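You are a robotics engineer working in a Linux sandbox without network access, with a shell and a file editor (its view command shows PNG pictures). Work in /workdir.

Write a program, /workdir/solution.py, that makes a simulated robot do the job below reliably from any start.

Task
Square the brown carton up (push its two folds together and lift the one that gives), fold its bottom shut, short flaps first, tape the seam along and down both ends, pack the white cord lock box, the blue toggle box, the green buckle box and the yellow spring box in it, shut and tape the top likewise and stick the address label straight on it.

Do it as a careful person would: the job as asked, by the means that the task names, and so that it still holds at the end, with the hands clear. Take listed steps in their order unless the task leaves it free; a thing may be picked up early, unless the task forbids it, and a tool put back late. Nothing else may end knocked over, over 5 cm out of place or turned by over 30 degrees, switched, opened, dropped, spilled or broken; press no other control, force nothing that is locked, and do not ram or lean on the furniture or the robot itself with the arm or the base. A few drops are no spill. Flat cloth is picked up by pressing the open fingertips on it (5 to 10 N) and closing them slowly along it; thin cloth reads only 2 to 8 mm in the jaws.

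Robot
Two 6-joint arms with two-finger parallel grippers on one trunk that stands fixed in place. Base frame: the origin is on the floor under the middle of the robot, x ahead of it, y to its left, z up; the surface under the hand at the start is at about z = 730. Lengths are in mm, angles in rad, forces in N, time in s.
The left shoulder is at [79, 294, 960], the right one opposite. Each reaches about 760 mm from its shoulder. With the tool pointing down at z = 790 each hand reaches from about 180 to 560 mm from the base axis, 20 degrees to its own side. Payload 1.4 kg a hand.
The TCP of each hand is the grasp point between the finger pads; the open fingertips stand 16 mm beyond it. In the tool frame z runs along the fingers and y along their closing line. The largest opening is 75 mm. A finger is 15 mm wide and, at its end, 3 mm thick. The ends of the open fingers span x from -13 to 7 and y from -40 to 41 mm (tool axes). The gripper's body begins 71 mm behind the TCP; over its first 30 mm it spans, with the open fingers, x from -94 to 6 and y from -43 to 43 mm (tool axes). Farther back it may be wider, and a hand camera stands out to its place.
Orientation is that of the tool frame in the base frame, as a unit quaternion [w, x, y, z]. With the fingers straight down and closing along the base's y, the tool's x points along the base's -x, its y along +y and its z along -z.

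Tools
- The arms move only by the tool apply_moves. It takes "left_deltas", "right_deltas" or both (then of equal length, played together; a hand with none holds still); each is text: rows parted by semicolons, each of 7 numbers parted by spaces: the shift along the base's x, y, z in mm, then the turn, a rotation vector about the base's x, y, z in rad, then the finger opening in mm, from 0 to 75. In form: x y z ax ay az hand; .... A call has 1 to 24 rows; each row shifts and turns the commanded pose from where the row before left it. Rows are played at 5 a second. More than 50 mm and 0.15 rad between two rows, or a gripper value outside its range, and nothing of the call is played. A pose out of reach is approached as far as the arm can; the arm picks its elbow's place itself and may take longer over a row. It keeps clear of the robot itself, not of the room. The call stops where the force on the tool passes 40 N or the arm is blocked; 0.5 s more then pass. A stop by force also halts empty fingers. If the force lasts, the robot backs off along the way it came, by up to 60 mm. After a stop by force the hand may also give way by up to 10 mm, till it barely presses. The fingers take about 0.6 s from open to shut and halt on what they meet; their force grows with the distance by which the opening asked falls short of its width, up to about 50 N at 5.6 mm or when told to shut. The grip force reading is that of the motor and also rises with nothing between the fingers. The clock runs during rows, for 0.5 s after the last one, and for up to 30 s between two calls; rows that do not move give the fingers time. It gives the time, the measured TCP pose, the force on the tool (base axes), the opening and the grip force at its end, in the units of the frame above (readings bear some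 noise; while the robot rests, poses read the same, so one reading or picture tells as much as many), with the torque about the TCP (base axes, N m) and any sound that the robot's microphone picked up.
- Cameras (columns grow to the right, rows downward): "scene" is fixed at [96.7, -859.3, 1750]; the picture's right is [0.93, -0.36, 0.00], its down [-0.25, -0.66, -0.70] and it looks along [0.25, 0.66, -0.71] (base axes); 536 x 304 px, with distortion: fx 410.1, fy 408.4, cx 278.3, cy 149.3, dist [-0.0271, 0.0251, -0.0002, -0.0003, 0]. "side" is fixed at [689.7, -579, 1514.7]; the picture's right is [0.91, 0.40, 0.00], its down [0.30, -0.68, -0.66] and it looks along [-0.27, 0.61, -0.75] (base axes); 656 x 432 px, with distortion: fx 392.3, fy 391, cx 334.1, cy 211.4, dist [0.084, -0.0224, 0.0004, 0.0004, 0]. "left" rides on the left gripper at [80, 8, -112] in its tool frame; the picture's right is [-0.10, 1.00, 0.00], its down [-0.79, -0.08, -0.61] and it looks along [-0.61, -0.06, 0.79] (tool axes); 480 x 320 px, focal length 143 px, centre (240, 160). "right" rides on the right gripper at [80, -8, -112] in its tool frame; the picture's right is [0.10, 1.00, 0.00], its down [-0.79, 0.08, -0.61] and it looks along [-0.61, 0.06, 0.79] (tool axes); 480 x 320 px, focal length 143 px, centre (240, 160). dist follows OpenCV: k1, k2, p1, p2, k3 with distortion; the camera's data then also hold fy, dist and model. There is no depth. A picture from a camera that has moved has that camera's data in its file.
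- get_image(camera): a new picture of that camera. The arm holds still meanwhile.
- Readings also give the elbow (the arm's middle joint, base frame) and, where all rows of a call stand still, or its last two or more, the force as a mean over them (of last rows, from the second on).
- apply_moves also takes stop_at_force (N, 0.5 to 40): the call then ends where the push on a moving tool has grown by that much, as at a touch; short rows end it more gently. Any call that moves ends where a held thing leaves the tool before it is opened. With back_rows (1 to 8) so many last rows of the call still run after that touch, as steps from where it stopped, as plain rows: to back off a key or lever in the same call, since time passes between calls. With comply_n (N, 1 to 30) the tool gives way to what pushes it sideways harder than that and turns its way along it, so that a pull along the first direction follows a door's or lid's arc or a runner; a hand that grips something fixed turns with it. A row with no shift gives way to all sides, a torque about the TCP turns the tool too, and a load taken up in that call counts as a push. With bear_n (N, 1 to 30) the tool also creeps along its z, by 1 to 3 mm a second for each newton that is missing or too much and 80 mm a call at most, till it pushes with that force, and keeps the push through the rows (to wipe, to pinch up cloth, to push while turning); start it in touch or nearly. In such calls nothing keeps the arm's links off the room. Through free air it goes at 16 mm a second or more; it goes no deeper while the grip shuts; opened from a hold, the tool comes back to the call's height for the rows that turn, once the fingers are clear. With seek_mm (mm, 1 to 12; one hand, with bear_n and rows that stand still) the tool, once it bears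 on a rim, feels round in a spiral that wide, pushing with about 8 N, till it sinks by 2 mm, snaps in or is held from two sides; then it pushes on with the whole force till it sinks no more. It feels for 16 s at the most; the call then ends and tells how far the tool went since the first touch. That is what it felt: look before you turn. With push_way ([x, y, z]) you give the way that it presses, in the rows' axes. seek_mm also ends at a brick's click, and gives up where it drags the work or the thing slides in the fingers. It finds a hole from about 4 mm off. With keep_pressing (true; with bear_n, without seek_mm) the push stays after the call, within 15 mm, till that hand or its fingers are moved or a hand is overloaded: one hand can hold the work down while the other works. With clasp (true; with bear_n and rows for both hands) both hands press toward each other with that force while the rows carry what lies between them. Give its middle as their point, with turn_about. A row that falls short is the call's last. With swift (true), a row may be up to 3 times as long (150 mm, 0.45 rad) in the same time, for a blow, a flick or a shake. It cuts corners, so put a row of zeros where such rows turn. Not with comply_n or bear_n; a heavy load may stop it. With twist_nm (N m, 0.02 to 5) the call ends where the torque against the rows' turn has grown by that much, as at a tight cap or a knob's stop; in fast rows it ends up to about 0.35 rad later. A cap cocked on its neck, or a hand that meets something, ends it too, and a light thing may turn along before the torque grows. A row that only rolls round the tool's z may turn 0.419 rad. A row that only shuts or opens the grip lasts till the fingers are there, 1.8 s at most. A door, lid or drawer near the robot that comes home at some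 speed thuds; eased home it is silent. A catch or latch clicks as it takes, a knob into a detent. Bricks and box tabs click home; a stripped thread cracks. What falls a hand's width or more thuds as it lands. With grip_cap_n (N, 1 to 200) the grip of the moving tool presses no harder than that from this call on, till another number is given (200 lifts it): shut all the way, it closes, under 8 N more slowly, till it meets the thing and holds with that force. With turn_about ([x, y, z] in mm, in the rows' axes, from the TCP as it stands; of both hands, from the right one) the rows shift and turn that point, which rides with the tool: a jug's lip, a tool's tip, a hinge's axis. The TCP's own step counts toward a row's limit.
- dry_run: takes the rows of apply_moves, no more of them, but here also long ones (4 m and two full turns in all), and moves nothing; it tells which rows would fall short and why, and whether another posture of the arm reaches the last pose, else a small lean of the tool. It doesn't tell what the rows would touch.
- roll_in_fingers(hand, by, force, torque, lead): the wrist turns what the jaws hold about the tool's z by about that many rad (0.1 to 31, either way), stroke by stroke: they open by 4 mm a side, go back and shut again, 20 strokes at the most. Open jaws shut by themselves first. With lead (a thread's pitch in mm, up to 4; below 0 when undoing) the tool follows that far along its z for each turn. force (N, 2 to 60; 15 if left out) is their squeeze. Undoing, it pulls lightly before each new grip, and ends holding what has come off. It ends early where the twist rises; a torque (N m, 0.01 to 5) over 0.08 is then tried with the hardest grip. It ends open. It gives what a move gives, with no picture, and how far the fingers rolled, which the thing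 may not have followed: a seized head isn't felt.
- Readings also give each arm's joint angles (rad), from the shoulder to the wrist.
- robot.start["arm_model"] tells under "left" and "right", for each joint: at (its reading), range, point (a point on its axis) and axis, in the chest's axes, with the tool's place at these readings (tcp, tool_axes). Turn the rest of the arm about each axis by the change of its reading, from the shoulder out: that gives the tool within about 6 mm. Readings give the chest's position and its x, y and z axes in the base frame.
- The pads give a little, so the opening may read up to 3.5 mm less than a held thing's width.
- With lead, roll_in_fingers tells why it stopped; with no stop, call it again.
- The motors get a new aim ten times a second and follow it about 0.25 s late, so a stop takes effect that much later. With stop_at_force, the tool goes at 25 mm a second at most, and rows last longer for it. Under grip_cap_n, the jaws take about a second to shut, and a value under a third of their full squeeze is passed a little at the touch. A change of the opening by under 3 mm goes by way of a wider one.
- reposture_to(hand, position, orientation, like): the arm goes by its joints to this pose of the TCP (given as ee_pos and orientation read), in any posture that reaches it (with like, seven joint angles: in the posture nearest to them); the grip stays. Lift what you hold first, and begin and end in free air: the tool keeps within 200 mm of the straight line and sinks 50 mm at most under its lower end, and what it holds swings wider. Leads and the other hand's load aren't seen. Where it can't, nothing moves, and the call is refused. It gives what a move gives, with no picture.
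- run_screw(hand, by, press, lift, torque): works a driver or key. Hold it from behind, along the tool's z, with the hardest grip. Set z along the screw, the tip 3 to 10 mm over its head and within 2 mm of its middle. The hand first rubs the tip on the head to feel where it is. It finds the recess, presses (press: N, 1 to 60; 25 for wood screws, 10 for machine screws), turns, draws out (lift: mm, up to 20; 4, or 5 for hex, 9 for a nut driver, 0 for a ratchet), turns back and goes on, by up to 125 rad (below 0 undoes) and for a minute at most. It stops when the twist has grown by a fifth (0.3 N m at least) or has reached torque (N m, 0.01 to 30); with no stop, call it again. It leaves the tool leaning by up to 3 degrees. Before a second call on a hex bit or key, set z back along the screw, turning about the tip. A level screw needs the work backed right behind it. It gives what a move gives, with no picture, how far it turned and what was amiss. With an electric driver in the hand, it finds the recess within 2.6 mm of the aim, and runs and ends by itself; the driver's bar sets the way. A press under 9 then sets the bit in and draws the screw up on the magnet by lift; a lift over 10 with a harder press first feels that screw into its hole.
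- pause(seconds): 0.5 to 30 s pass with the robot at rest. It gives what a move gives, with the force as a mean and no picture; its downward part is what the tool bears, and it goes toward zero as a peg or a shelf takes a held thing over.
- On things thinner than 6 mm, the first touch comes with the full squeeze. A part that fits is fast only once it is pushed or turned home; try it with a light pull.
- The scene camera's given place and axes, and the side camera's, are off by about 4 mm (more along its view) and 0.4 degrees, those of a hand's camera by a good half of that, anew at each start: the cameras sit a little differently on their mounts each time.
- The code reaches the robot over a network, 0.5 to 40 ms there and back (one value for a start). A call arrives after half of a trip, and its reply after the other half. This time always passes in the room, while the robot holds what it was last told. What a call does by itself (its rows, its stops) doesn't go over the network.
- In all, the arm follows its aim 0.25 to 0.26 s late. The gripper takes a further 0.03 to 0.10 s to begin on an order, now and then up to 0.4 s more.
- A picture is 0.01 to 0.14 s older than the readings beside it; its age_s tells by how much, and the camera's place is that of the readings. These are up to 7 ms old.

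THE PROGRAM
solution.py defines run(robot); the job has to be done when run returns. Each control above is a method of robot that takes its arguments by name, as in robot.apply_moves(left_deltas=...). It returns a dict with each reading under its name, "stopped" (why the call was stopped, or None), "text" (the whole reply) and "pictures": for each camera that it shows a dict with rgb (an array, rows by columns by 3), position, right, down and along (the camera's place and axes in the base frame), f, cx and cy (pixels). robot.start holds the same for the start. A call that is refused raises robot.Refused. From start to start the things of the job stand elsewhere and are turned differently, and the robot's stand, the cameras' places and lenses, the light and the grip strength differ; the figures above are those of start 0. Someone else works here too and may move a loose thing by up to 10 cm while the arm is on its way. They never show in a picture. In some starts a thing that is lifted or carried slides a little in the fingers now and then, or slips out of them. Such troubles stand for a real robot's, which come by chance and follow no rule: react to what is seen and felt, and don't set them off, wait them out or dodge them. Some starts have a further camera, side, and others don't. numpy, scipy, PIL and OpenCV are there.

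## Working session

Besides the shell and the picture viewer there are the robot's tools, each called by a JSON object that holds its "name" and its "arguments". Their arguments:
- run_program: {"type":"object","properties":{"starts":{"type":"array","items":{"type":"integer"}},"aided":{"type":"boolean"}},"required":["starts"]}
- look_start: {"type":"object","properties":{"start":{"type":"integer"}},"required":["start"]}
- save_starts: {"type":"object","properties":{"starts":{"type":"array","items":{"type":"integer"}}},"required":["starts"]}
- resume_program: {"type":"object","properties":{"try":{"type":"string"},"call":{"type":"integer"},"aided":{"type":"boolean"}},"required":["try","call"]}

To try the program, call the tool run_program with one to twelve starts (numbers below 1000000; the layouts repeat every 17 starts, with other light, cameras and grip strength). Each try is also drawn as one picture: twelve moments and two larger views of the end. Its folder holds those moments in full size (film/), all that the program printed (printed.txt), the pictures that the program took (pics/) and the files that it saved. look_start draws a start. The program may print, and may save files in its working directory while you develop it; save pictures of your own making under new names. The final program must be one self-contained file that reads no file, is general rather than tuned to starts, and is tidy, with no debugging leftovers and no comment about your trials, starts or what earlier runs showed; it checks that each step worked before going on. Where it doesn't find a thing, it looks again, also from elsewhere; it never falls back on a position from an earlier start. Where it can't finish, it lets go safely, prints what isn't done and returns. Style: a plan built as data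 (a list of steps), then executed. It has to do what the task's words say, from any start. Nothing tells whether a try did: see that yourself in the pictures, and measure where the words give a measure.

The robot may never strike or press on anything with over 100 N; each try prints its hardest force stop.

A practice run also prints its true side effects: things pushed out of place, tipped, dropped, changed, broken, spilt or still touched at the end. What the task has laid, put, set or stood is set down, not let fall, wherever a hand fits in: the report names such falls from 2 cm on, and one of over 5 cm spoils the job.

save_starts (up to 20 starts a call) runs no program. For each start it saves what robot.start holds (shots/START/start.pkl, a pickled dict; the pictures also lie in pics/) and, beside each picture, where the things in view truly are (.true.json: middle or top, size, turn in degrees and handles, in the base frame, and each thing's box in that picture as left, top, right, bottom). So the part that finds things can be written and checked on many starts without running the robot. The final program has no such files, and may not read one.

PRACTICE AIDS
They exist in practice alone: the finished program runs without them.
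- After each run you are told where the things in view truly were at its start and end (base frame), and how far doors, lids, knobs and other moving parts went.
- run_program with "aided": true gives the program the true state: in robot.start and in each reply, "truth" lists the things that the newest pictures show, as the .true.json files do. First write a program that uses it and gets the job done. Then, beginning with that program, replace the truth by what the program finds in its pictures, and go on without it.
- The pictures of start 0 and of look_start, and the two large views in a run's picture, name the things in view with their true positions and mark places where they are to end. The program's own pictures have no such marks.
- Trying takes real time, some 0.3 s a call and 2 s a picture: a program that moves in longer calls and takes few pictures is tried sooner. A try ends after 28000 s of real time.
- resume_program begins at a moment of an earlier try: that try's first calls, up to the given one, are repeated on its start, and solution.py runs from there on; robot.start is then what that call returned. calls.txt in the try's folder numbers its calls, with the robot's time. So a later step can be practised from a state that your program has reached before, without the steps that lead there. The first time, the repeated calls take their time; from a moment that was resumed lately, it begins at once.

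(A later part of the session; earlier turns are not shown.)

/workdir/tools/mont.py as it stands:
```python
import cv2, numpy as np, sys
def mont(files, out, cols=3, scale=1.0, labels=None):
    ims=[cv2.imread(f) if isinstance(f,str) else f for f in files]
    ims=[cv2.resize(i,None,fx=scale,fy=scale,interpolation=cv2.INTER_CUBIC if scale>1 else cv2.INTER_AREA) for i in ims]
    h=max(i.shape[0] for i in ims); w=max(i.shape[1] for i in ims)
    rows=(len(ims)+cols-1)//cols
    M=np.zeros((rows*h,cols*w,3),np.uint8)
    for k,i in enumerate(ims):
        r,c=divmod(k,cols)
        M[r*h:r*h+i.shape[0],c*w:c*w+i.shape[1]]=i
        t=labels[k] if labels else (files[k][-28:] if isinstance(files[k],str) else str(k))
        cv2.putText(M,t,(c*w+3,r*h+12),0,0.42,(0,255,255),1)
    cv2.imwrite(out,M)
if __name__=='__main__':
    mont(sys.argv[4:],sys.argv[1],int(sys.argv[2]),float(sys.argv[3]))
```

View /workdir/v/m1.png

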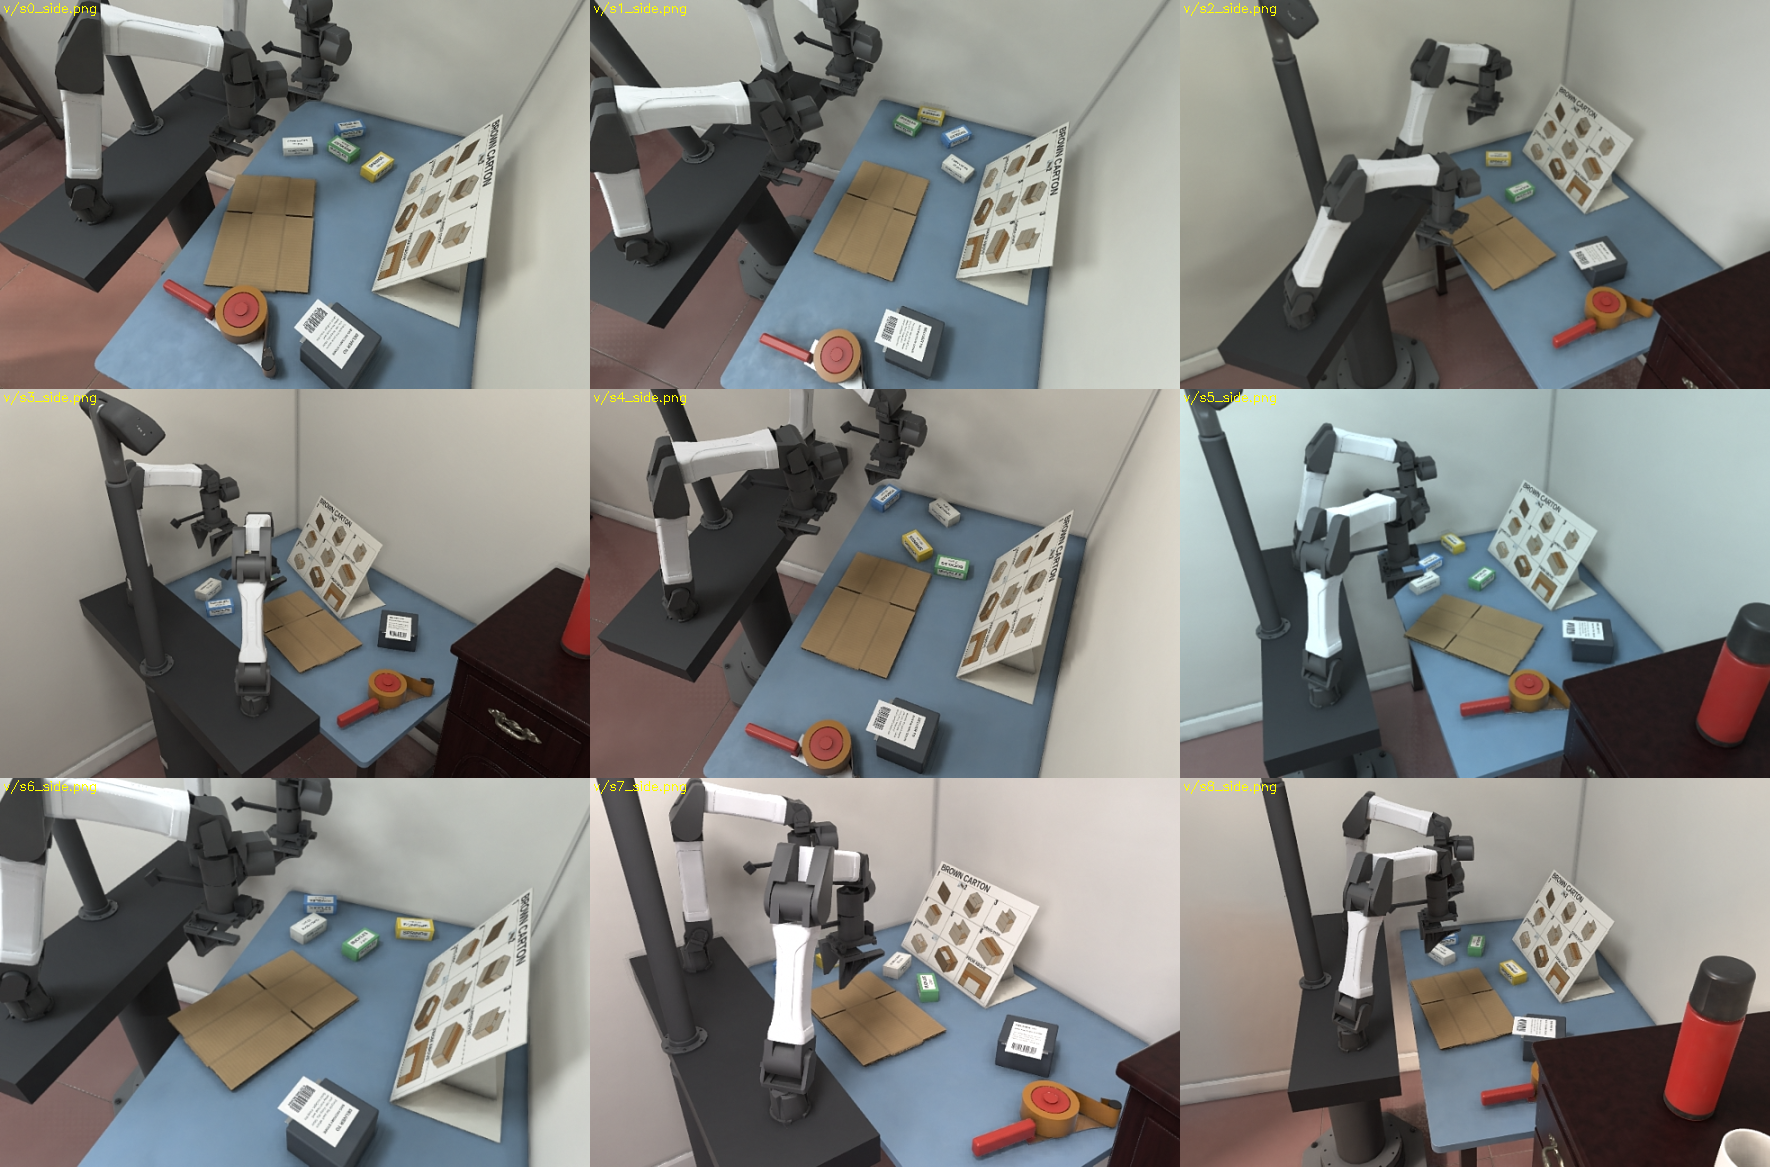

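View /workdir/v/m2.png

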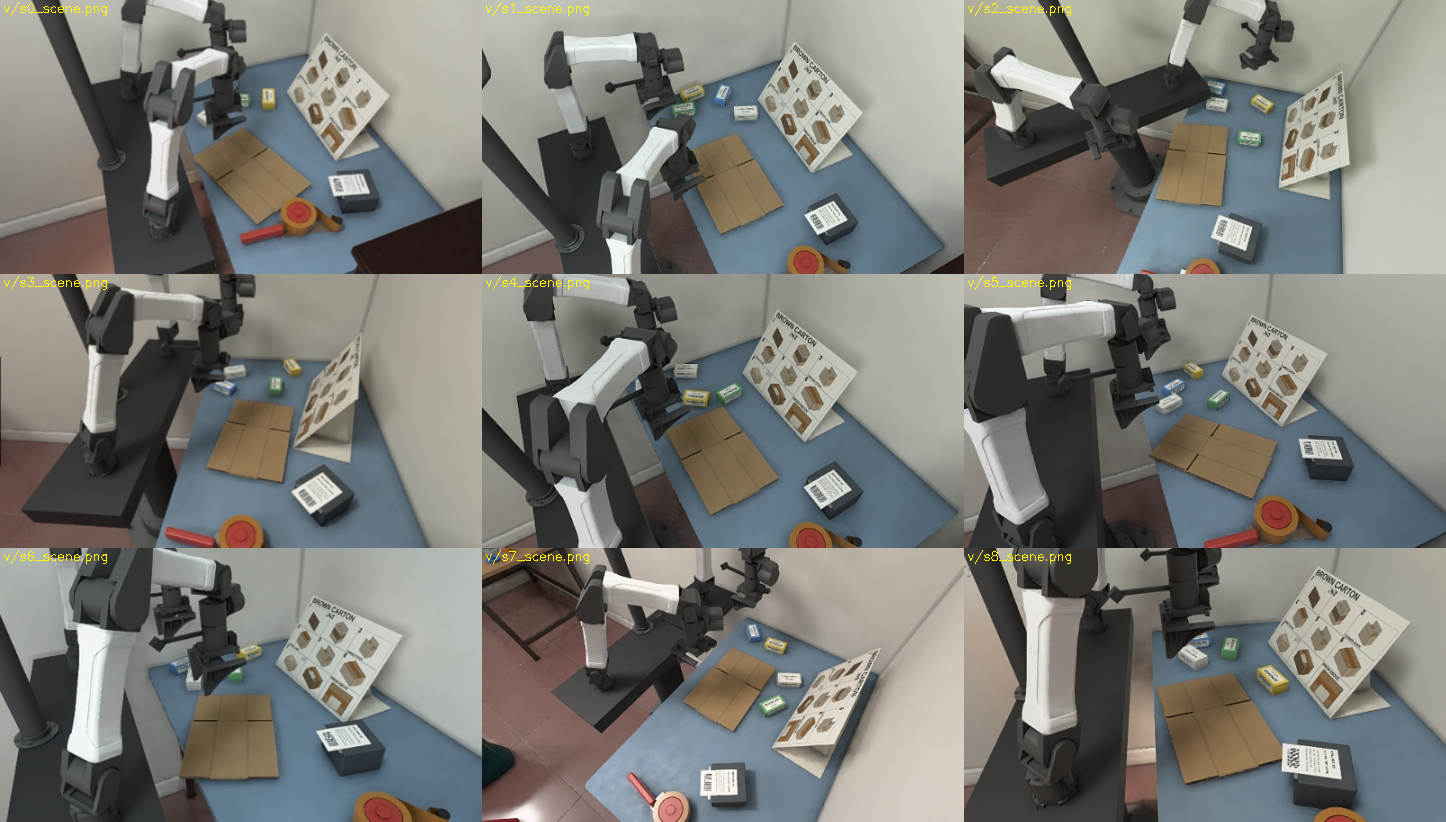

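View /workdir/v/m3.png

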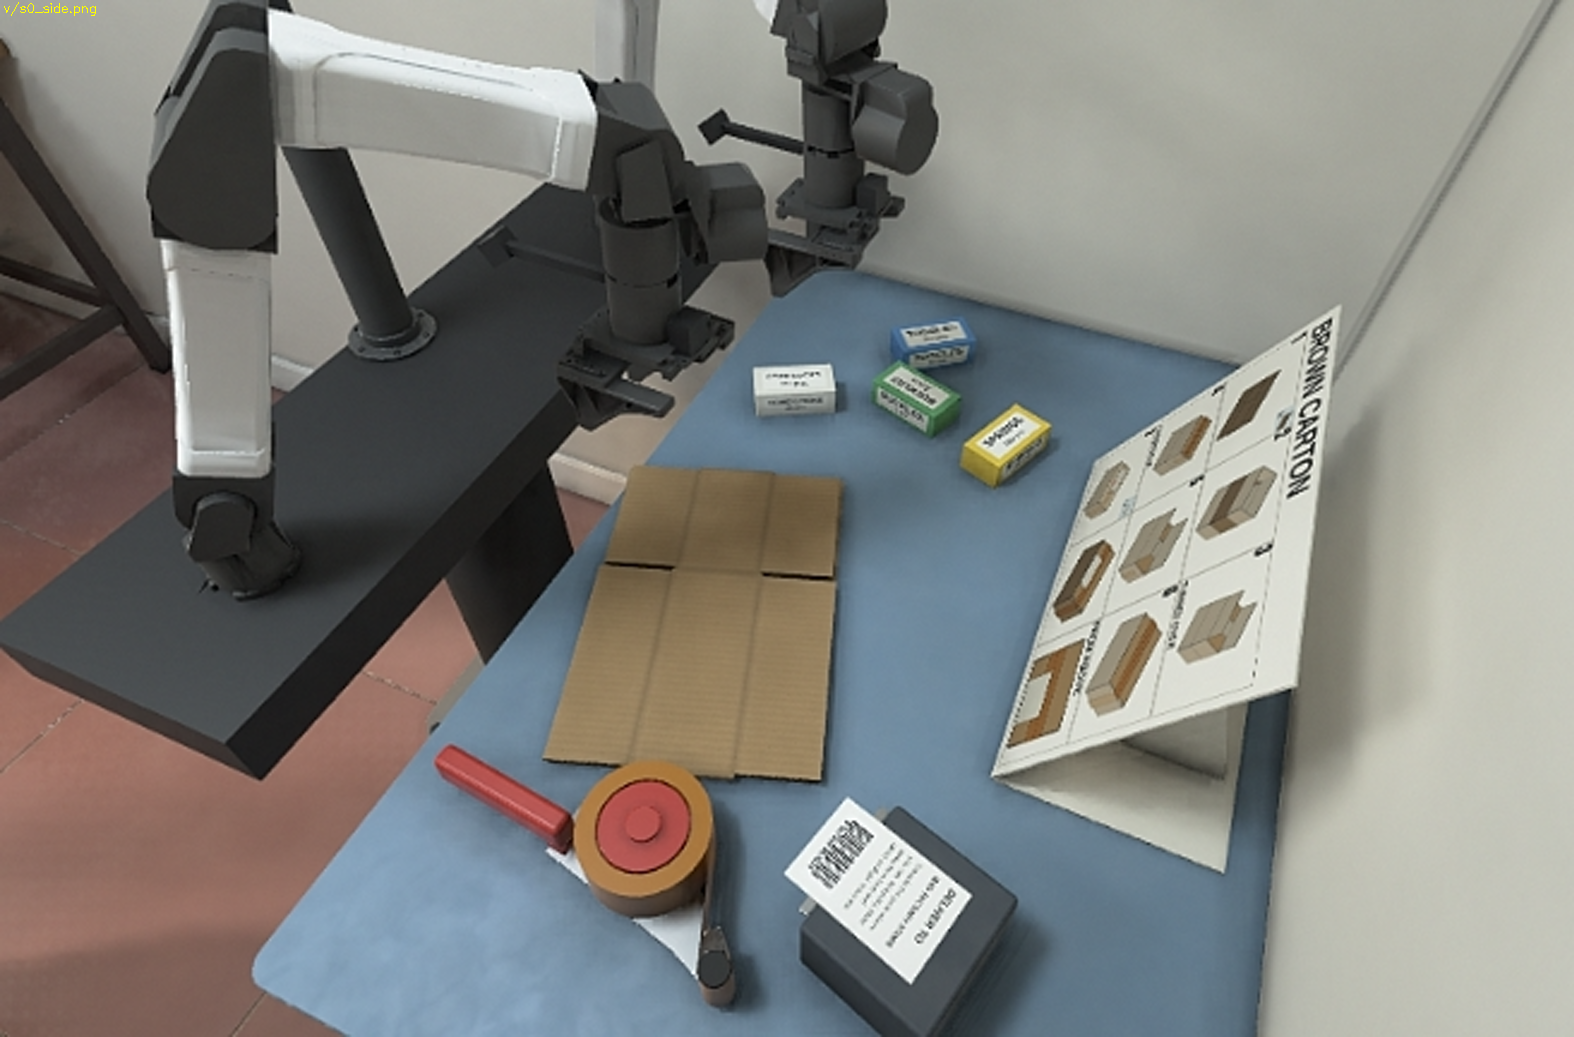

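```bash
cd /workdir; python3 - <<'EOF'
import json,glob
for i in range(17):
    T={}
    for f in glob.glob(f'shots/{i}/pics/*.true.json'):
        for t in json.load(open(f))['things']: T[t['name']]=t
    print('--',i, len(T))
    for n,t in T.items():
        if 'moves' in t: continue
        print('   ',n,t.get('centre',t.get('top')),t.get('size'),t.get('yaw'),{k:v for k,v in t.items() if k not in('name','centre','top','size','yaw','box','tilt','foot_top_z')} or '')
    if i in(1,):
        for n,t in sorted(T.items()):
            if 'moves' in t: print('   ',{k:v for k,v in t.items() if k!='box'})
EOF
```

```text
-- 0 16
    brown carton [360.0, -31.0, 732.0] [220.0, 91.0, 4.0] -71.0 
    white cord lock box [332.0, 212.0, 748.0] [95.0, 50.0, 36.0] 29.0 
    brown carton inside [322.0, -44.0, 808.0] [208.0, 138.0] -71.0 
    blue toggle box [457.0, 361.0, 748.0] [95.0, 50.0, 36.0] 37.0 
    green buckle box [471.0, 257.0, 748.0] [95.0, 50.0, 36.0] 160.0 
    yellow spring box [592.0, 223.0, 748.0] [95.0, 50.0, 36.0] 68.0 
    address label [638.0, -318.0, 805.0] [76.0, 114.0, 0.0] -106.0 
-- 1 14
    white cord lock box [693.0, 300.0, 748.0] [95.0, 50.0, 36.0] -23.0 
    brown carton inside [458.0, 123.0, 808.0] [208.0, 138.0] -90.0 
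    blue toggle box [652.0, 437.0, 748.0] [95.0, 50.0, 36.0] -132.0 
    green buckle box [469.0, 429.0, 748.0] [95.0, 50.0, 36.0] -12.0 
    yellow spring box [538.0, 504.0, 748.0] [95.0, 50.0, 36.0] -176.0 
    address label [693.0, -257.0, 805.0] [76.0, 114.0, 0.0] -90.0 
    {'name': 'brown carton back bottom flap', 'centre': [414.0, -27.0, 741.0], 'handles': [[384.0, -63.0, 741.0]], 'moves': 'turns', 'axis': [0.0, -1.0, 0.0], 'pivot': [452.0, -27.0, 741.0], 'now': 0.0, 'shut_open': [90.0, 0.0]}
    {'name': 'brown carton back top flap', 'centre': [582.0, -27.0, 741.0], 'handles': [[612.0, -27.0, 741.0]], 'moves': 'turns', 'axis': [0.0, 1.0, 0.0], 'pivot': [544.0, -27.0, 741.0], 'now': 0.0, 'shut_open': [90.0, 0.0]}
    {'name': 'brown carton back wall', 'centre': [498.0, -27.0, 741.0], 'moves': 'turns', 'axis': [-1.0, 0.0, 0.0], 'pivot': [498.0, -137.0, 739.0], 'now': 178.0, 'shut_open': [90.0, 0.0]}
    {'name': 'brown carton front bottom flap', 'centre': [414.0, 123.0, 732.0], 'handles': [[384.0, 159.0, 732.0]], 'moves': 'turns', 'axis': [0.0, 1.0, 0.0], 'pivot': [452.0, 123.0, 732.0], 'now': 0.0, 'shut_open': [90.0, 0.0]}
    {'name': 'brown carton front top flap', 'centre': [582.0, 123.0, 732.0], 'handles': [[612.0, 123.0, 732.0]], 'moves': 'turns', 'axis': [0.0, -1.0, 0.0], 'pivot': [544.0, 123.0, 732.0], 'now': 0.0, 'shut_open': [90.0, 0.0]}
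    {'name': 'brown carton left bottom flap', 'centre': [418.0, 158.0, 738.0], 'handles': [[388.0, 134.0, 739.0]], 'moves': 'turns', 'axis': [0.0, -1.0, 0.03], 'pivot': [456.0, 158.0, 738.0], 'now': 0.0, 'shut_open': [90.0, 0.0]}
    {'name': 'brown carton left top flap', 'centre': [578.0, 158.0, 738.0], 'handles': [[608.0, 158.0, 738.0]], 'moves': 'turns', 'axis': [0.0, 1.0, -0.03], 'pivot': [540.0, 158.0, 738.0], 'now': 0.0, 'shut_open': [90.0, 0.0]}
    {'name': 'brown carton left wall', 'centre': [498.0, 158.0, 738.0], 'moves': 'turns', 'axis': [-1.0, 0.0, 0.0], 'pivot': [498.0, 83.0, 739.0], 'now': 2.0, 'shut_open': [90.0, 0.0]}
-- 2 16
    brown carton [323.0, 281.0, 732.0] [220.0, 91.0, 4.0] -36.0 
    white cord lock box [174.0, 461.0, 748.0] [95.0, 50.0, 36.0] 48.0 
    brown carton inside [299.0, 249.0, 808.0] [208.0, 138.0] -36.0 
    blue toggle box [71.0, 510.0, 748.0] [95.0, 50.0, 36.0] 40.0 
    green buckle box [411.0, 482.0, 748.0] [95.0, 50.0, 36.0] -129.0 
    yellow spring box [277.0, 647.0, 748.0] [95.0, 50.0, 36.0] -162.0 
    address label [710.0, 202.0, 805.0] [76.0, 114.0, 0.0] -50.0 
-- 3 16
    white cord lock box [338.0, 340.0, 748.0] [95.0, 50.0, 36.0] 19.0 
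    brown carton inside [427.0, 41.0, 808.0] [208.0, 138.0] -99.0 
    blue toggle box [306.0, 223.0, 748.0] [95.0, 50.0, 36.0] -28.0 
    green buckle box [527.0, 240.0, 748.0] [95.0, 50.0, 36.0] 88.0 
    yellow spring box [605.0, 399.0, 748.0] [95.0, 50.0, 36.0] 111.0 
    address label [632.0, -307.0, 805.0] [76.0, 114.0, 0.0] -54.0 
-- 4 16
    white cord lock box [525.0, 378.0, 748.0] [95.0, 50.0, 36.0] 149.0 
    brown carton inside [408.0, 23.0, 808.0] [208.0, 138.0] -90.0 
    blue toggle box [325.0, 371.0, 748.0] [95.0, 50.0, 36.0] -108.0 
    green buckle box [616.0, 167.0, 748.0] [95.0, 50.0, 36.0] -173.0 
    yellow spring box [493.0, 209.0, 748.0] [95.0, 50.0, 36.0] 143.0 
    address label [643.0, -357.0, 805.0] [76.0, 114.0, 0.0] -90.0 
-- 5 16
    brown carton [464.0, -10.0, 732.0] [220.0, 91.0, 4.0] -48.0 
    white cord lock box [430.0, 217.0, 748.0] [95.0, 50.0, 36.0] -160.0 
    brown carton inside [435.0, -37.0, 808.0] [208.0, 138.0] -48.0 
    blue toggle box [477.0, 323.0, 748.0] [95.0, 50.0, 36.0] -153.0 
    green buckle box [626.0, 172.0, 748.0] [95.0, 50.0, 36.0] 34.0 
    yellow spring box [599.0, 427.0, 748.0] [95.0, 50.0, 36.0] 106.0 
    address label [790.0, -240.0, 805.0] [76.0, 114.0, 0.0] -116.0 
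-- 6 16
    white cord lock box [404.0, 257.0, 748.0] [95.0, 50.0, 36.0] -112.0 
    brown carton inside [414.0, 37.0, 808.0] [208.0, 138.0] -116.0 
    blue toggle box [395.0, 378.0, 748.0] [95.0, 50.0, 36.0] -161.0 
    green buckle box [557.0, 242.0, 748.0] [95.0, 50.0, 36.0] 68.0 
    yellow spring box [675.0, 359.0, 748.0] [95.0, 50.0, 36.0] -165.0 
    address label [622.0, -275.0, 805.0] [76.0, 114.0, 0.0] -104.0 
-- 7 16
    white cord lock box [598.0, 183.0, 748.0] [95.0, 50.0, 36.0] 31.0 
    brown carton inside [365.0, 108.0, 808.0] [208.0, 138.0] -89.0 
    blue toggle box [323.0, 342.0, 748.0] [95.0, 50.0, 36.0] -47.0 
    green buckle box [601.0, 33.0, 748.0] [95.0, 50.0, 36.0] 62.0 
    yellow spring box [455.0, 328.0, 748.0] [95.0, 50.0, 36.0] -171.0 
    address label [607.0, -334.0, 805.0] [76.0, 114.0, 0.0] -54.0 
-- 8 16
    white cord lock box [350.0, 257.0, 748.0] [95.0, 50.0, 36.0] 120.0 
    brown carton inside [322.0, 34.0, 808.0] [208.0, 138.0] -82.0 
    blue toggle box [375.0, 363.0, 748.0] [95.0, 50.0, 36.0] 6.0 
    green buckle box [483.0, 292.0, 748.0] [95.0, 50.0, 36.0] -109.0 
    yellow spring box [568.0, 93.0, 748.0] [95.0, 50.0, 36.0] 106.0 
    address label [534.0, -265.0, 805.0] [76.0, 114.0, 0.0] -110.0 
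-- 9 16
    white cord lock box [373.0, 212.0, 748.0] [95.0, 50.0, 36.0] -74.0 
    brown carton inside [414.0, 15.0, 808.0] [208.0, 138.0] -106.0 
    blue toggle box [292.0, 322.0, 748.0] [95.0, 50.0, 36.0] 14.0 
    green buckle box [547.0, 243.0, 748.0] [95.0, 50.0, 36.0] 58.0 
    yellow spring box [434.0, 345.0, 748.0] [95.0, 50.0, 36.0] -71.0 
    address label [685.0, -301.0, 805.0] [76.0, 114.0, 0.0] -91.0 
-- 10 16
    white cord lock box [570.0, 158.0, 748.0] [95.0, 50.0, 36.0] 14.0 
    brown carton inside [472.0, -46.0, 808.0] [208.0, 138.0] -96.0 
    blue toggle box [483.0, 324.0, 748.0] [95.0, 50.0, 36.0] -38.0 
    green buckle box [713.0, 143.0, 748.0] [95.0, 50.0, 36.0] 82.0 
    yellow spring box [691.0, 337.0, 748.0] [95.0, 50.0, 36.0] 1.0 
    address label [680.0, -236.0, 805.0] [76.0, 114.0, 0.0] -107.0 
-- 11 16
    white cord lock box [595.0, 243.0, 748.0] [95.0, 50.0, 36.0] -92.0 
    brown carton inside [357.0, 84.0, 808.0] [208.0, 138.0] -62.0 
    blue toggle box [619.0, 440.0, 748.0] [95.0, 50.0, 36.0] -49.0 
    green buckle box [408.0, 334.0, 748.0] [95.0, 50.0, 36.0] -169.0 
    yellow spring box [446.0, 452.0, 748.0] [95.0, 50.0, 36.0] -135.0 
    address label [623.0, -159.0, 805.0] [76.0, 114.0, 0.0] -111.0 
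-- 12 16
    brown carton [313.0, 15.0, 732.0] [220.0, 91.0, 4.0] -78.0 
    white cord lock box [428.0, 255.0, 748.0] [95.0, 50.0, 36.0] 20.0 
    brown carton inside [274.0, 6.0, 808.0] [208.0, 138.0] -78.0 
    blue toggle box [240.0, 374.0, 748.0] [95.0, 50.0, 36.0] -153.0 
    green buckle box [542.0, 69.0, 748.0] [95.0, 50.0, 36.0] -104.0 
    yellow spring box [406.0, 441.0, 748.0] [95.0, 50.0, 36.0] -133.0 
    address label [543.0, -307.0, 805.0] [76.0, 114.0, 0.0] -90.0 
-- 13 16
    white cord lock box [285.0, 203.0, 748.0] [95.0, 50.0, 36.0] 167.0 
    brown carton inside [321.0, -12.0, 808.0] [208.0, 138.0] -108.0 
    blue toggle box [428.0, 277.0, 748.0] [95.0, 50.0, 36.0] -100.0 
    green buckle box [444.0, 391.0, 748.0] [95.0, 50.0, 36.0] 150.0 
    yellow spring box [243.0, 337.0, 748.0] [95.0, 50.0, 36.0] -137.0 
    address label [617.0, -326.0, 805.0] [76.0, 114.0, 0.0] -111.0 
-- 14 16
    white cord lock box [544.0, 272.0, 748.0] [95.0, 50.0, 36.0] -104.0 
    brown carton inside [435.0, 57.0, 808.0] [208.0, 138.0] -83.0 
    blue toggle box [667.0, 385.0, 748.0] [95.0, 50.0, 36.0] 144.0 
    green buckle box [483.0, 432.0, 748.0] [95.0, 50.0, 36.0] 172.0 
    yellow spring box [604.0, 493.0, 748.0] [95.0, 50.0, 36.0] -177.0 
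    address label [745.0, -164.0, 805.0] [76.0, 114.0, 0.0] -115.0 
-- 15 16
    white cord lock box [453.0, 36.0, 748.0] [95.0, 50.0, 36.0] 8.0 
    brown carton inside [299.0, -123.0, 808.0] [208.0, 138.0] -136.0 
    blue toggle box [534.0, 186.0, 748.0] [95.0, 50.0, 36.0] 44.0 
    green buckle box [572.0, -15.0, 748.0] [95.0, 50.0, 36.0] 141.0 
    yellow spring box [644.0, 65.0, 748.0] [95.0, 50.0, 36.0] -93.0 
    address label [303.0, -485.0, 805.0] [76.0, 114.0, 0.0] -148.0 
    label feeder [317.0, -507.0, 767.0] [120.0, 118.0, 75.0] -148.0 
    carton leaflet [626.0, -296.0, 863.0] [420.0, 193.0, 265.0] -130.0 
-- 16 16
    white cord lock box [316.0, 261.0, 748.0] [95.0, 50.0, 36.0] -95.0 
    brown carton inside [366.0, -13.0, 808.0] [208.0, 138.0] -67.0 
    blue toggle box [673.0, 347.0, 748.0] [95.0, 50.0, 36.0] 12.0 
    green buckle box [609.0, 132.0, 748.0] [95.0, 50.0, 36.0] -152.0 
    yellow spring box [426.0, 333.0, 748.0] [95.0, 50.0, 36.0] 42.0 
    address label [705.0, -304.0, 805.0] [76.0, 114.0, 0.0] -72.0 
```

{"name": "look_start", "arguments": {"start": 8}}

```text
t: 0.0
left_ee_pos: [330.6, 216.3, 973.0]
left_orientation: [0.002, 0.0, 1.0, 0.001]
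left_wrist_force: [-1.6, 0.1, 0.0]
left_moment: [0.04, -0.04, -0.01]
left_finger_gap: 74.8
left_gripper_force: 0.0
left_joint angles: [0.262, 0.202, 0.0, 1.63, 1.307, 1.574, 0.262]
left_elbow: [132.2, 279.4, 1220.9]
right_ee_pos: [271.0, -42.0, 979.5]
right_orientation: [0.004, -0.002, 1.0, -0.002]
right_wrist_force: [-0.2, -0.2, -0.7]
right_moment: [-0.01, 0.01, 0.03]
right_finger_gap: 75.1
right_gripper_force: 0.2
right_joint angles: [0.796, 0.347, 0.0, 1.415, 1.374, 1.578, 0.792]
right_elbow: [136.7, -222.8, 1207.0]
chest position: [0.1, -0.2, 960.1]
chest axes: [[1.0, 0.0, 0.0], [0.0, 1.0, 0.0], [0.0, 0.0, 1.0]]
pictures: runs/002_start8/pics/000_scene.png, runs/002_start8/pics/000_right.png, runs/002_start8/pics/000_left.png, runs/002_start8/pics/000_side.png
```

```bash
cd /workdir; python3 - <<'EOF'
import cv2,sys
sys.path.insert(0,'tools')
from mont import mont
mont([f'v/s{i}_side.png' for i in range(9,17)],'v/m1.png',3,0.8)
mont([f'v/s{i}_scene.png' for i in range(9,17)],'v/m2.png',3,0.8)
EOF
```

```text
(no output)
```

View /workdir/v/m1.png

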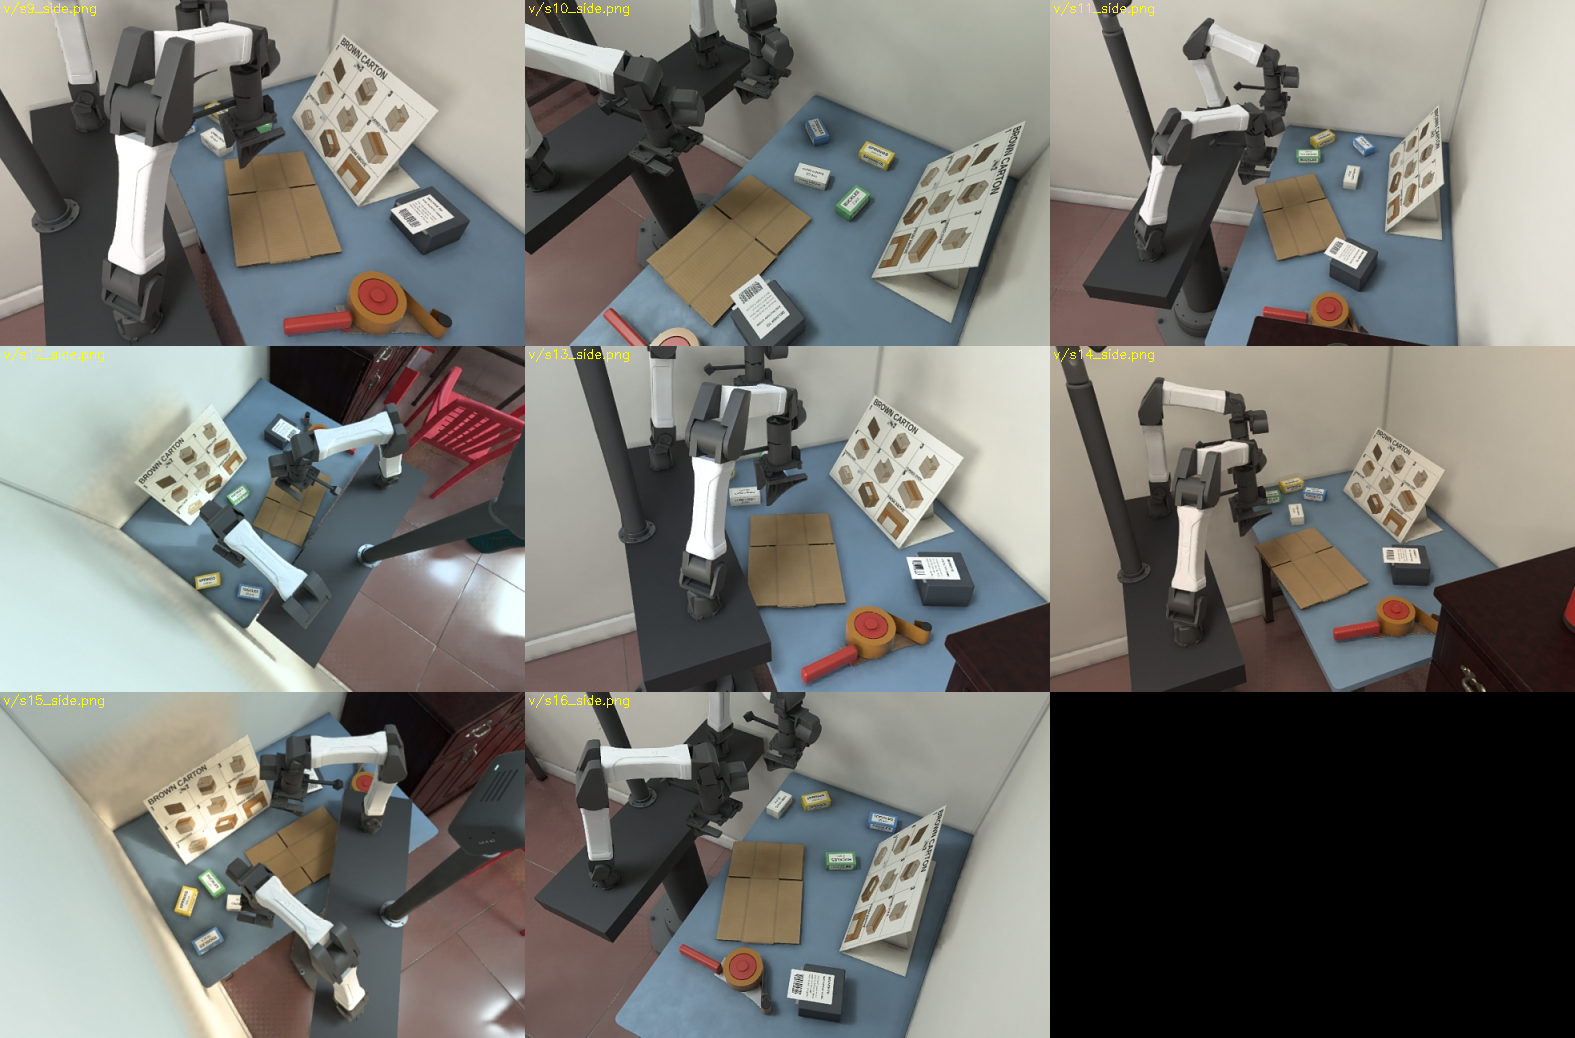

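View /workdir/v/m2.png

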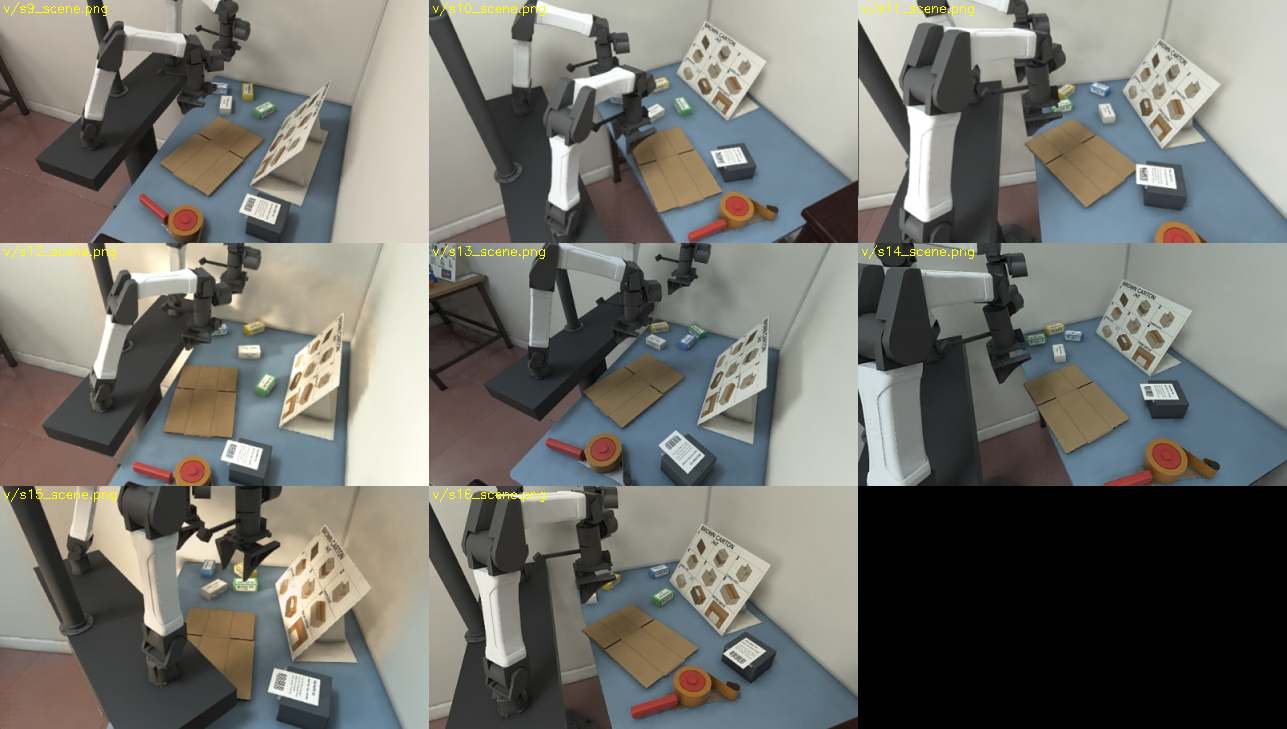

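```bash
cd /workdir
cat > lib0.py <<'EOF'
import numpy as np, cv2, pickle
from scipy.spatial.transform import Rotation as Rot
np.set_printoptions(precision=2, suppress=True, linewidth=200)
def unit(v):
    v=np.asarray(v,float); return v/np.linalg.norm(v)
def q2R(q): return Rot.from_quat([q[1],q[2],q[3],q[0]]).as_matrix()
def rv(v): return Rot.from_rotvec(np.asarray(v,float)).as_matrix()
def lg(R): return Rot.from_matrix(R).as_rotvec()
def frame_zx(z,x):
    z=unit(z); x=np.asarray(x,float); x=unit(x-z*(x@z)); return np.column_stack([x,np.cross(z,x),z])
def frame_zy(z,y):
    z=unit(z); y=np.asarray(y,float); y=unit(y-z*(y@z)); return np.column_stack([np.cross(y,z),y,z])
class Bot:
    def __init__(s,robot):
        s.r=robot; s.last=robot.start; s.n=0; s.log=[]
        s.cmd={h:[np.array(s.last[h+'_ee_pos'],float),q2R(s.last[h+'_orientation']),75.] for h in('left','right')}
    def pose(s,h): return np.array(s.last[h+'_ee_pos'],float),q2R(s.last[h+'_orientation'])
    def go(s,step=40,turn=0.13,still=0,**kw):
        T={h:kw.pop(h) for h in('left','right') if h in kw}
        n=1
        for h,(p,R,g) in T.items():
            n=max(n,np.linalg.norm(np.array(p)-s.cmd[h][0])/step,np.linalg.norm(lg(R@s.cmd[h][1].T))/turn)
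        n=int(np.ceil(n)); rows={}
        for h,(p,R,g) in T.items():
            d=np.r_[(np.array(p)-s.cmd[h][0])/n,lg(R@s.cmd[h][1].T)/n,g]
            rows[h]=[d]*n+[np.r_[np.zeros(6),g]]*still
            s.cmd[h]=[np.array(p,float),R,g]
        for k in range(0,n+still,24):
            s.last=s.r.apply_moves(**{h+'_deltas':'; '.join(' '.join('%.5f'%v for v in r) for r in rows[h][k:k+24]) for h in rows},**kw)
            if s.last['stopped']: print('STOPPED',s.last['stopped']); break
        for h in T: s.show(h)
        return s.last
    def show(s,h):
        p,R=s.pose(h)
        print(' t%.1f'%s.last['t'],h,'p',p,'err',p-s.cmd[h][0],'deg',np.degrees(lg(R@s.cmd[h][1].T)),'F',s.last[h+'_wrist_force'],'gap',s.last[h+'_finger_gap'],'q',s.last[h+'_joint angles'])
    def pic(s,c,name):
        r=s.r.get_image(camera=c); pickle.dump(r,open(f'/workdir/d/{name}.pkl' if False else f'{name}.pkl','wb'))
        return r
EOF
cat > solution.py <<'EOF'
import sys,os
sys.path.insert(0,'/workdir')
from lib0 import *
def run(robot):
    print(os.getcwd(), [m for m in dir(robot) if m[0]!='_'])
    b=Bot(robot)
    print([t['name'] for t in robot.start.get('truth',[])] if isinstance(robot.start.get('truth'),list) else robot.start.get('truth'))
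    d=np.array([.766,-.643,0]); up=np.array([0,0,1.]); lat=np.cross(up,d)
    c=np.array([603,-277,863.]); n=-d*.89+up*.454
    b.go(left=([250,350,1000],frame_zx([0,0,-1],[-1,0,0]),75))
    for k,(dl,du) in enumerate([(0,20),(100,20),(-100,20),(0,-60)]):
        cam=c+n*(230 if k==0 else 200)+lat*dl+(up*.89+d*.454)*(du+40)
        a=np.radians(25); R=frame_zx(d*np.cos(a)-up*np.sin(a),-up)
        r=b.go(right=(cam-R@np.array([80,-8,-112]),R,75))
        if k==0: print(r['text'],r.keys(),r['pictures'].keys())
        r=b.pic('right',f'card{k}')
        if k==0: print(r['text'],r.keys())
    b.pic('scene','sc')
EOF
```

```text
(no output)
```

{"name": "run_program", "arguments": {"starts": [15], "aided": true}}

```text
start 15: the program ran to its end; ended at 9 s after 10 calls; force stops 0; side effects: none; picture: runs/003_start15/film.png
truly, at the start (base frame, mm): white cord lock box middle [453.0, 36.0, 748.0], turned 8.0 degrees; brown carton inside top [299.0, -123.0, 808.0], turned -136.0 degrees; blue toggle box middle [534.0, 186.0, 748.0], turned 44.0 degrees; green buckle box middle [572.0, -15.0, 748.0], turned 141.0 degrees; yellow spring box middle [644.0, 65.0, 748.0], turned -93.0 degrees; address label middle [303.0, -485.0, 805.0], turned -148.0 degrees; brown carton left bottom flap middle [297.0, -70.0, 738.0], turned to 0.0 degrees (shut 90.0, open 0.0); brown carton back top flap middle [276.0, -316.0, 741.0], turned to 0.0 degrees (shut 90.0, open 0.0); brown carton back wall middle [219.0, -256.0, 741.0], turned to 178.0 degrees (shut 90.0, open 0.0); brown carton front top flap middle [385.0, -213.0, 732.0], turned to 0.0 degrees (shut 90.0, open 0.0); brown carton front bottom flap middle [269.0, -92.0, 732.0], turned to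 0.0 degrees (shut 90.0, open 0.0); brown carton left top flap middle [407.0, -186.0, 738.0], turned to 0.0 degrees (shut 90.0, open 0.0); brown carton left wall middle [352.0, -128.0, 738.0], turned to 2.0 degrees (shut 90.0, open 0.0); brown carton back bottom flap middle [161.0, -195.0, 741.0], turned to 0.0 degrees (shut 90.0, open 0.0); label feeder middle [317.0, -507.0, 767.0], turned -148.0 degrees; carton leaflet middle [626.0, -296.0, 863.0], turned -130.0 degrees
truly, at the end (base frame, mm): white cord lock box middle [453.0, 36.0, 748.0], turned 8.0 degrees; brown carton inside top [299.0, -123.0, 808.0], turned -136.0 degrees; blue toggle box middle [534.0, 186.0, 748.0], turned 44.0 degrees; green buckle box middle [572.0, -15.0, 748.0], turned 141.0 degrees; yellow spring box middle [644.0, 65.0, 748.0], turned -93.0 degrees; address label middle [303.0, -485.0, 805.0], turned -148.0 degrees; carton leaflet middle [626.0, -296.0, 863.0], turned -130.0 degrees; brown carton left top flap middle [407.0, -186.0, 738.0], turned to 0.0 degrees (shut 90.0, open 0.0); brown carton front top flap middle [385.0, -213.0, 732.0], turned to 0.0 degrees (shut 90.0, open 0.0); brown carton left wall middle [352.0, -128.0, 738.0], turned to 2.0 degrees (shut 90.0, open 0.0); brown carton back top flap middle [276.0, -316.0, 741.0], turned to 0.0 degrees (shut 90.0, open 0.0); brown carton left bottom flap middle [297.0, -70.0, 738.0], turned to 0.0 degrees (shut 90.0, open 0.0); brown carton front bottom flap middle [269.0, -92.0, 732.0], turned to 0.0 degrees (shut 90.0, open 0.0); brown carton back wall middle [219.0, -256.0, 741.0], turned to 178.0 degrees (shut 90.0, open 0.0); label feeder middle [317.0, -507.0, 767.0], turned -148.0 degrees
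truly, parts that move: brown carton left bottom flap turns from 90 (shut) to 0 (open) degrees: 0 at the start, 0 to 0 on the way, 0 at the end; brown carton back top flap turns from 90 (shut) to 0 (open) degrees: 0 at the start, 0 to 0 on the way, 0 at the end; brown carton back wall turns from 90 (shut) to 0 (open) degrees: 178 at the start, 178 to 178 on the way, 178 at the end; brown carton front top flap turns from 90 (shut) to 0 (open) degrees: 0 at the start, 0 to 0 on the way, 0 at the end; brown carton front bottom flap turns from 90 (shut) to 0 (open) degrees: 0 at the start, 0 to 0 on the way, 0 at the end; brown carton left top flap turns from 90 (shut) to 0 (open) degrees: 0 at the start, 0 to 0 on the way, 0 at the end; brown carton left wall turns from 90 (shut) to 0 (open) degrees: 2 at the start, 2 to 2 on the way, 2 at the end; brown carton back bottom flap turns from 90 (shut) to 0 (open) degrees: 0 at the start, 0 to 0 on the way, 0 at the end
cord lock box', 'brown carton inside', 'blue toggle box', 'green buckle box', 'yellow spring box', 'address label', 'brown carton left bottom flap', 'brown carton back top flap', 'brown carton back wall', 'brown carton front top flap', 'brown carton front bottom flap', 'brown carton left top flap', 'brown carton left wall', 'brown carton back bottom flap', 'label feeder', 'carton leaflet']
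 t2.0 left p [253.3 351.7 999.3] err [ 3.3  1.7 -0.7] deg [ 0.23 -0.46 -0.23] F [1.0, 0.2, 0.5] gap 75.1 q [-0.211, -0.119, 0.0, 1.859, 1.391, 1.574, -0.215]
 t4.7 right p [ 571.6 -246.  1044.6] err [-4.25 -2.24 -1.4 ] deg [0.07 0.98 0.17] F [-2.1, -1.2, -0.8] gap 75.0 q [0.325, 0.421, 0.0, 1.365, 0.532, 2.447, 0.609]
t: 4.7
left_ee_pos: [252.8, 352.7, 999.0]
left_orientation: [0.004, 0.001, 1.0, 0.002]
left_wrist_force: [0.2, 0.6, -0.6]
left_moment: [0.01, -0.01, -0.02]
left_finger_gap: 75.1
left_gripper_force: 0.1
left_joint angles: [-0.216, -0.119, 0.0, 1.859, 1.391, 1.574, -0.218]
left_elbow: [48.4, 297.6, 1220.1]
right_ee_pos: [571.6, -246.0, 1044.6]
right_orientation: [0.498, 0.286, 0.797, -0.185]
right_wrist_force: [-2.1, -1.2, -0.8]
right_moment: [0.0, 0.02, 0.01]
right_finger_gap: 75.0
right_gripper_force: 0.1
right_joint angles: [0.325, 0.421, 0.0, 1.365, 0.532, 2.447, 0.609]
right_elbow: [182.5, -258.1, 1202.7]
right joints allow a turn about the tool's z of: [1.396, -2.618]
chest position: [0.2, -0.0, 960.1]
chest axes: [[1.0, 0.0, 0.0], [0.0, 1.0, 0.0], [0.0, 0.0, 1.0]] dict_keys(['stopped', 'text', 't', 'left_ee_pos', 'left_orientation', 'left_wrist_force', 'left_moment', 'left_finger_gap', 'left_gripper_force', 'left_joint angles', 'left_elbow', 'right_ee_pos', 'right_orientation', 'right_wrist_force', 'right_moment', 'right_finger_gap', 'right_gripper_force', 'right_joint angles', 'right_elbow', "right joints allow a turn about the tool's z of", 'chest position', 'chest axes', 'truth', 'pictures']) dict_keys([])
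taken dict_keys(['stopped', 'text', 'taken', 'truth', 'pictures'])
 t6.0 right p [ 654.6 -188.7 1026. ] err [-6.   -4.37 -6.38] deg [-0.27  1.51  0.56] F [-1.0, -1.5, -0.1] gap 75.0 q [0.377, 1.072, 0.0, 0.309, 0.988, 2.484, 0.658]
 t7.8 right p [ 530.5 -337.7 1033.7] err [-1.5  -0.17  1.32] deg [ 0.   -0.21 -0.17] F [2.4, 0.6, 0.3] gap 75.0 q [0.127, 0.157, 0.0, 1.794, 0.222, 2.3, 0.433]
 t9.2 right p [ 559.7 -242.2  963.4] err [-8.78 -4.62  2.22] deg [0.23 0.28 0.44] F [0.1, -1.0, -0.9] gap 75.0 q [0.342, 0.422, 0.0, 1.696, 0.197, 2.461, 0.621]
```

```bash
cd /workdir; ls -R runs/003_start15 | head -60; head -c 600 runs/003_start15/printed.txt; cat runs/003_start15/calls.txt | cut -c1-200; python3 tools/mont.py v/m1.png 2 2 runs/003_start15/pics/00[1-9]_right.png; ls
```

```text
runs/003_start15:
calls.txt
card0.pkl
card1.pkl
card2.pkl
card3.pkl
film
film.png
pics
printed.txt
sc.pkl
solution.py

runs/003_start15/film:
00_0s.png
01_0s.png
02_6s.png
03_6s.png
04_6s.png
05_6s.png
06_9s.png
07_9s.png
08_9s.png
09_9s.png
10_9s.png
11_9s.png

runs/003_start15/pics:
000_left.json
000_left.png
000_right.json
000_right.png
000_scene.json
000_scene.png
000_side.json
000_side.png
003_right.json
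003_right.png
006_right.json
006_right.png
008_right.json
008_right.png
010_right.json
010_right.png
011_scene.json
011_scene.png
/workdir/runs/003_start15 ['Refused', 'start']
['white cord lock box', 'brown carton inside', 'blue toggle box', 'green buckle box', 'yellow spring box', 'address label', 'brown carton left bottom flap', 'brown carton back top flap', 'brown carton back wall', 'brown carton front top flap', 'brown carton front bottom flap', 'brown carton left top flap', 'brown carton left wall', 'brown carton back bottom flap', 'label feeder', 'carton leaflet']
 t2.0 left p [253.3 351.7 999.3] err [ 3.3  1.7 -0.7] deg [ 0.23 -0.46 -0.23] F [1.0, 0.2, 0.5] gap 75.1 q [-0.211, -0.119, 0.0, 1.859, 1.391, 1.574, -01 2.0 s apply_moves
2 4.7 s apply_moves
3 4.8 s get_image
4 6.0 s apply_moves
5 6.0 s get_image
6 7.8 s apply_moves
7 7.9 s get_image
8 9.2 s apply_moves
9 9.2 s get_image
10 9.3 s get_image
__pycache__
lib0.py
pics
runs
shots
solution.py
start0
tools
v
```

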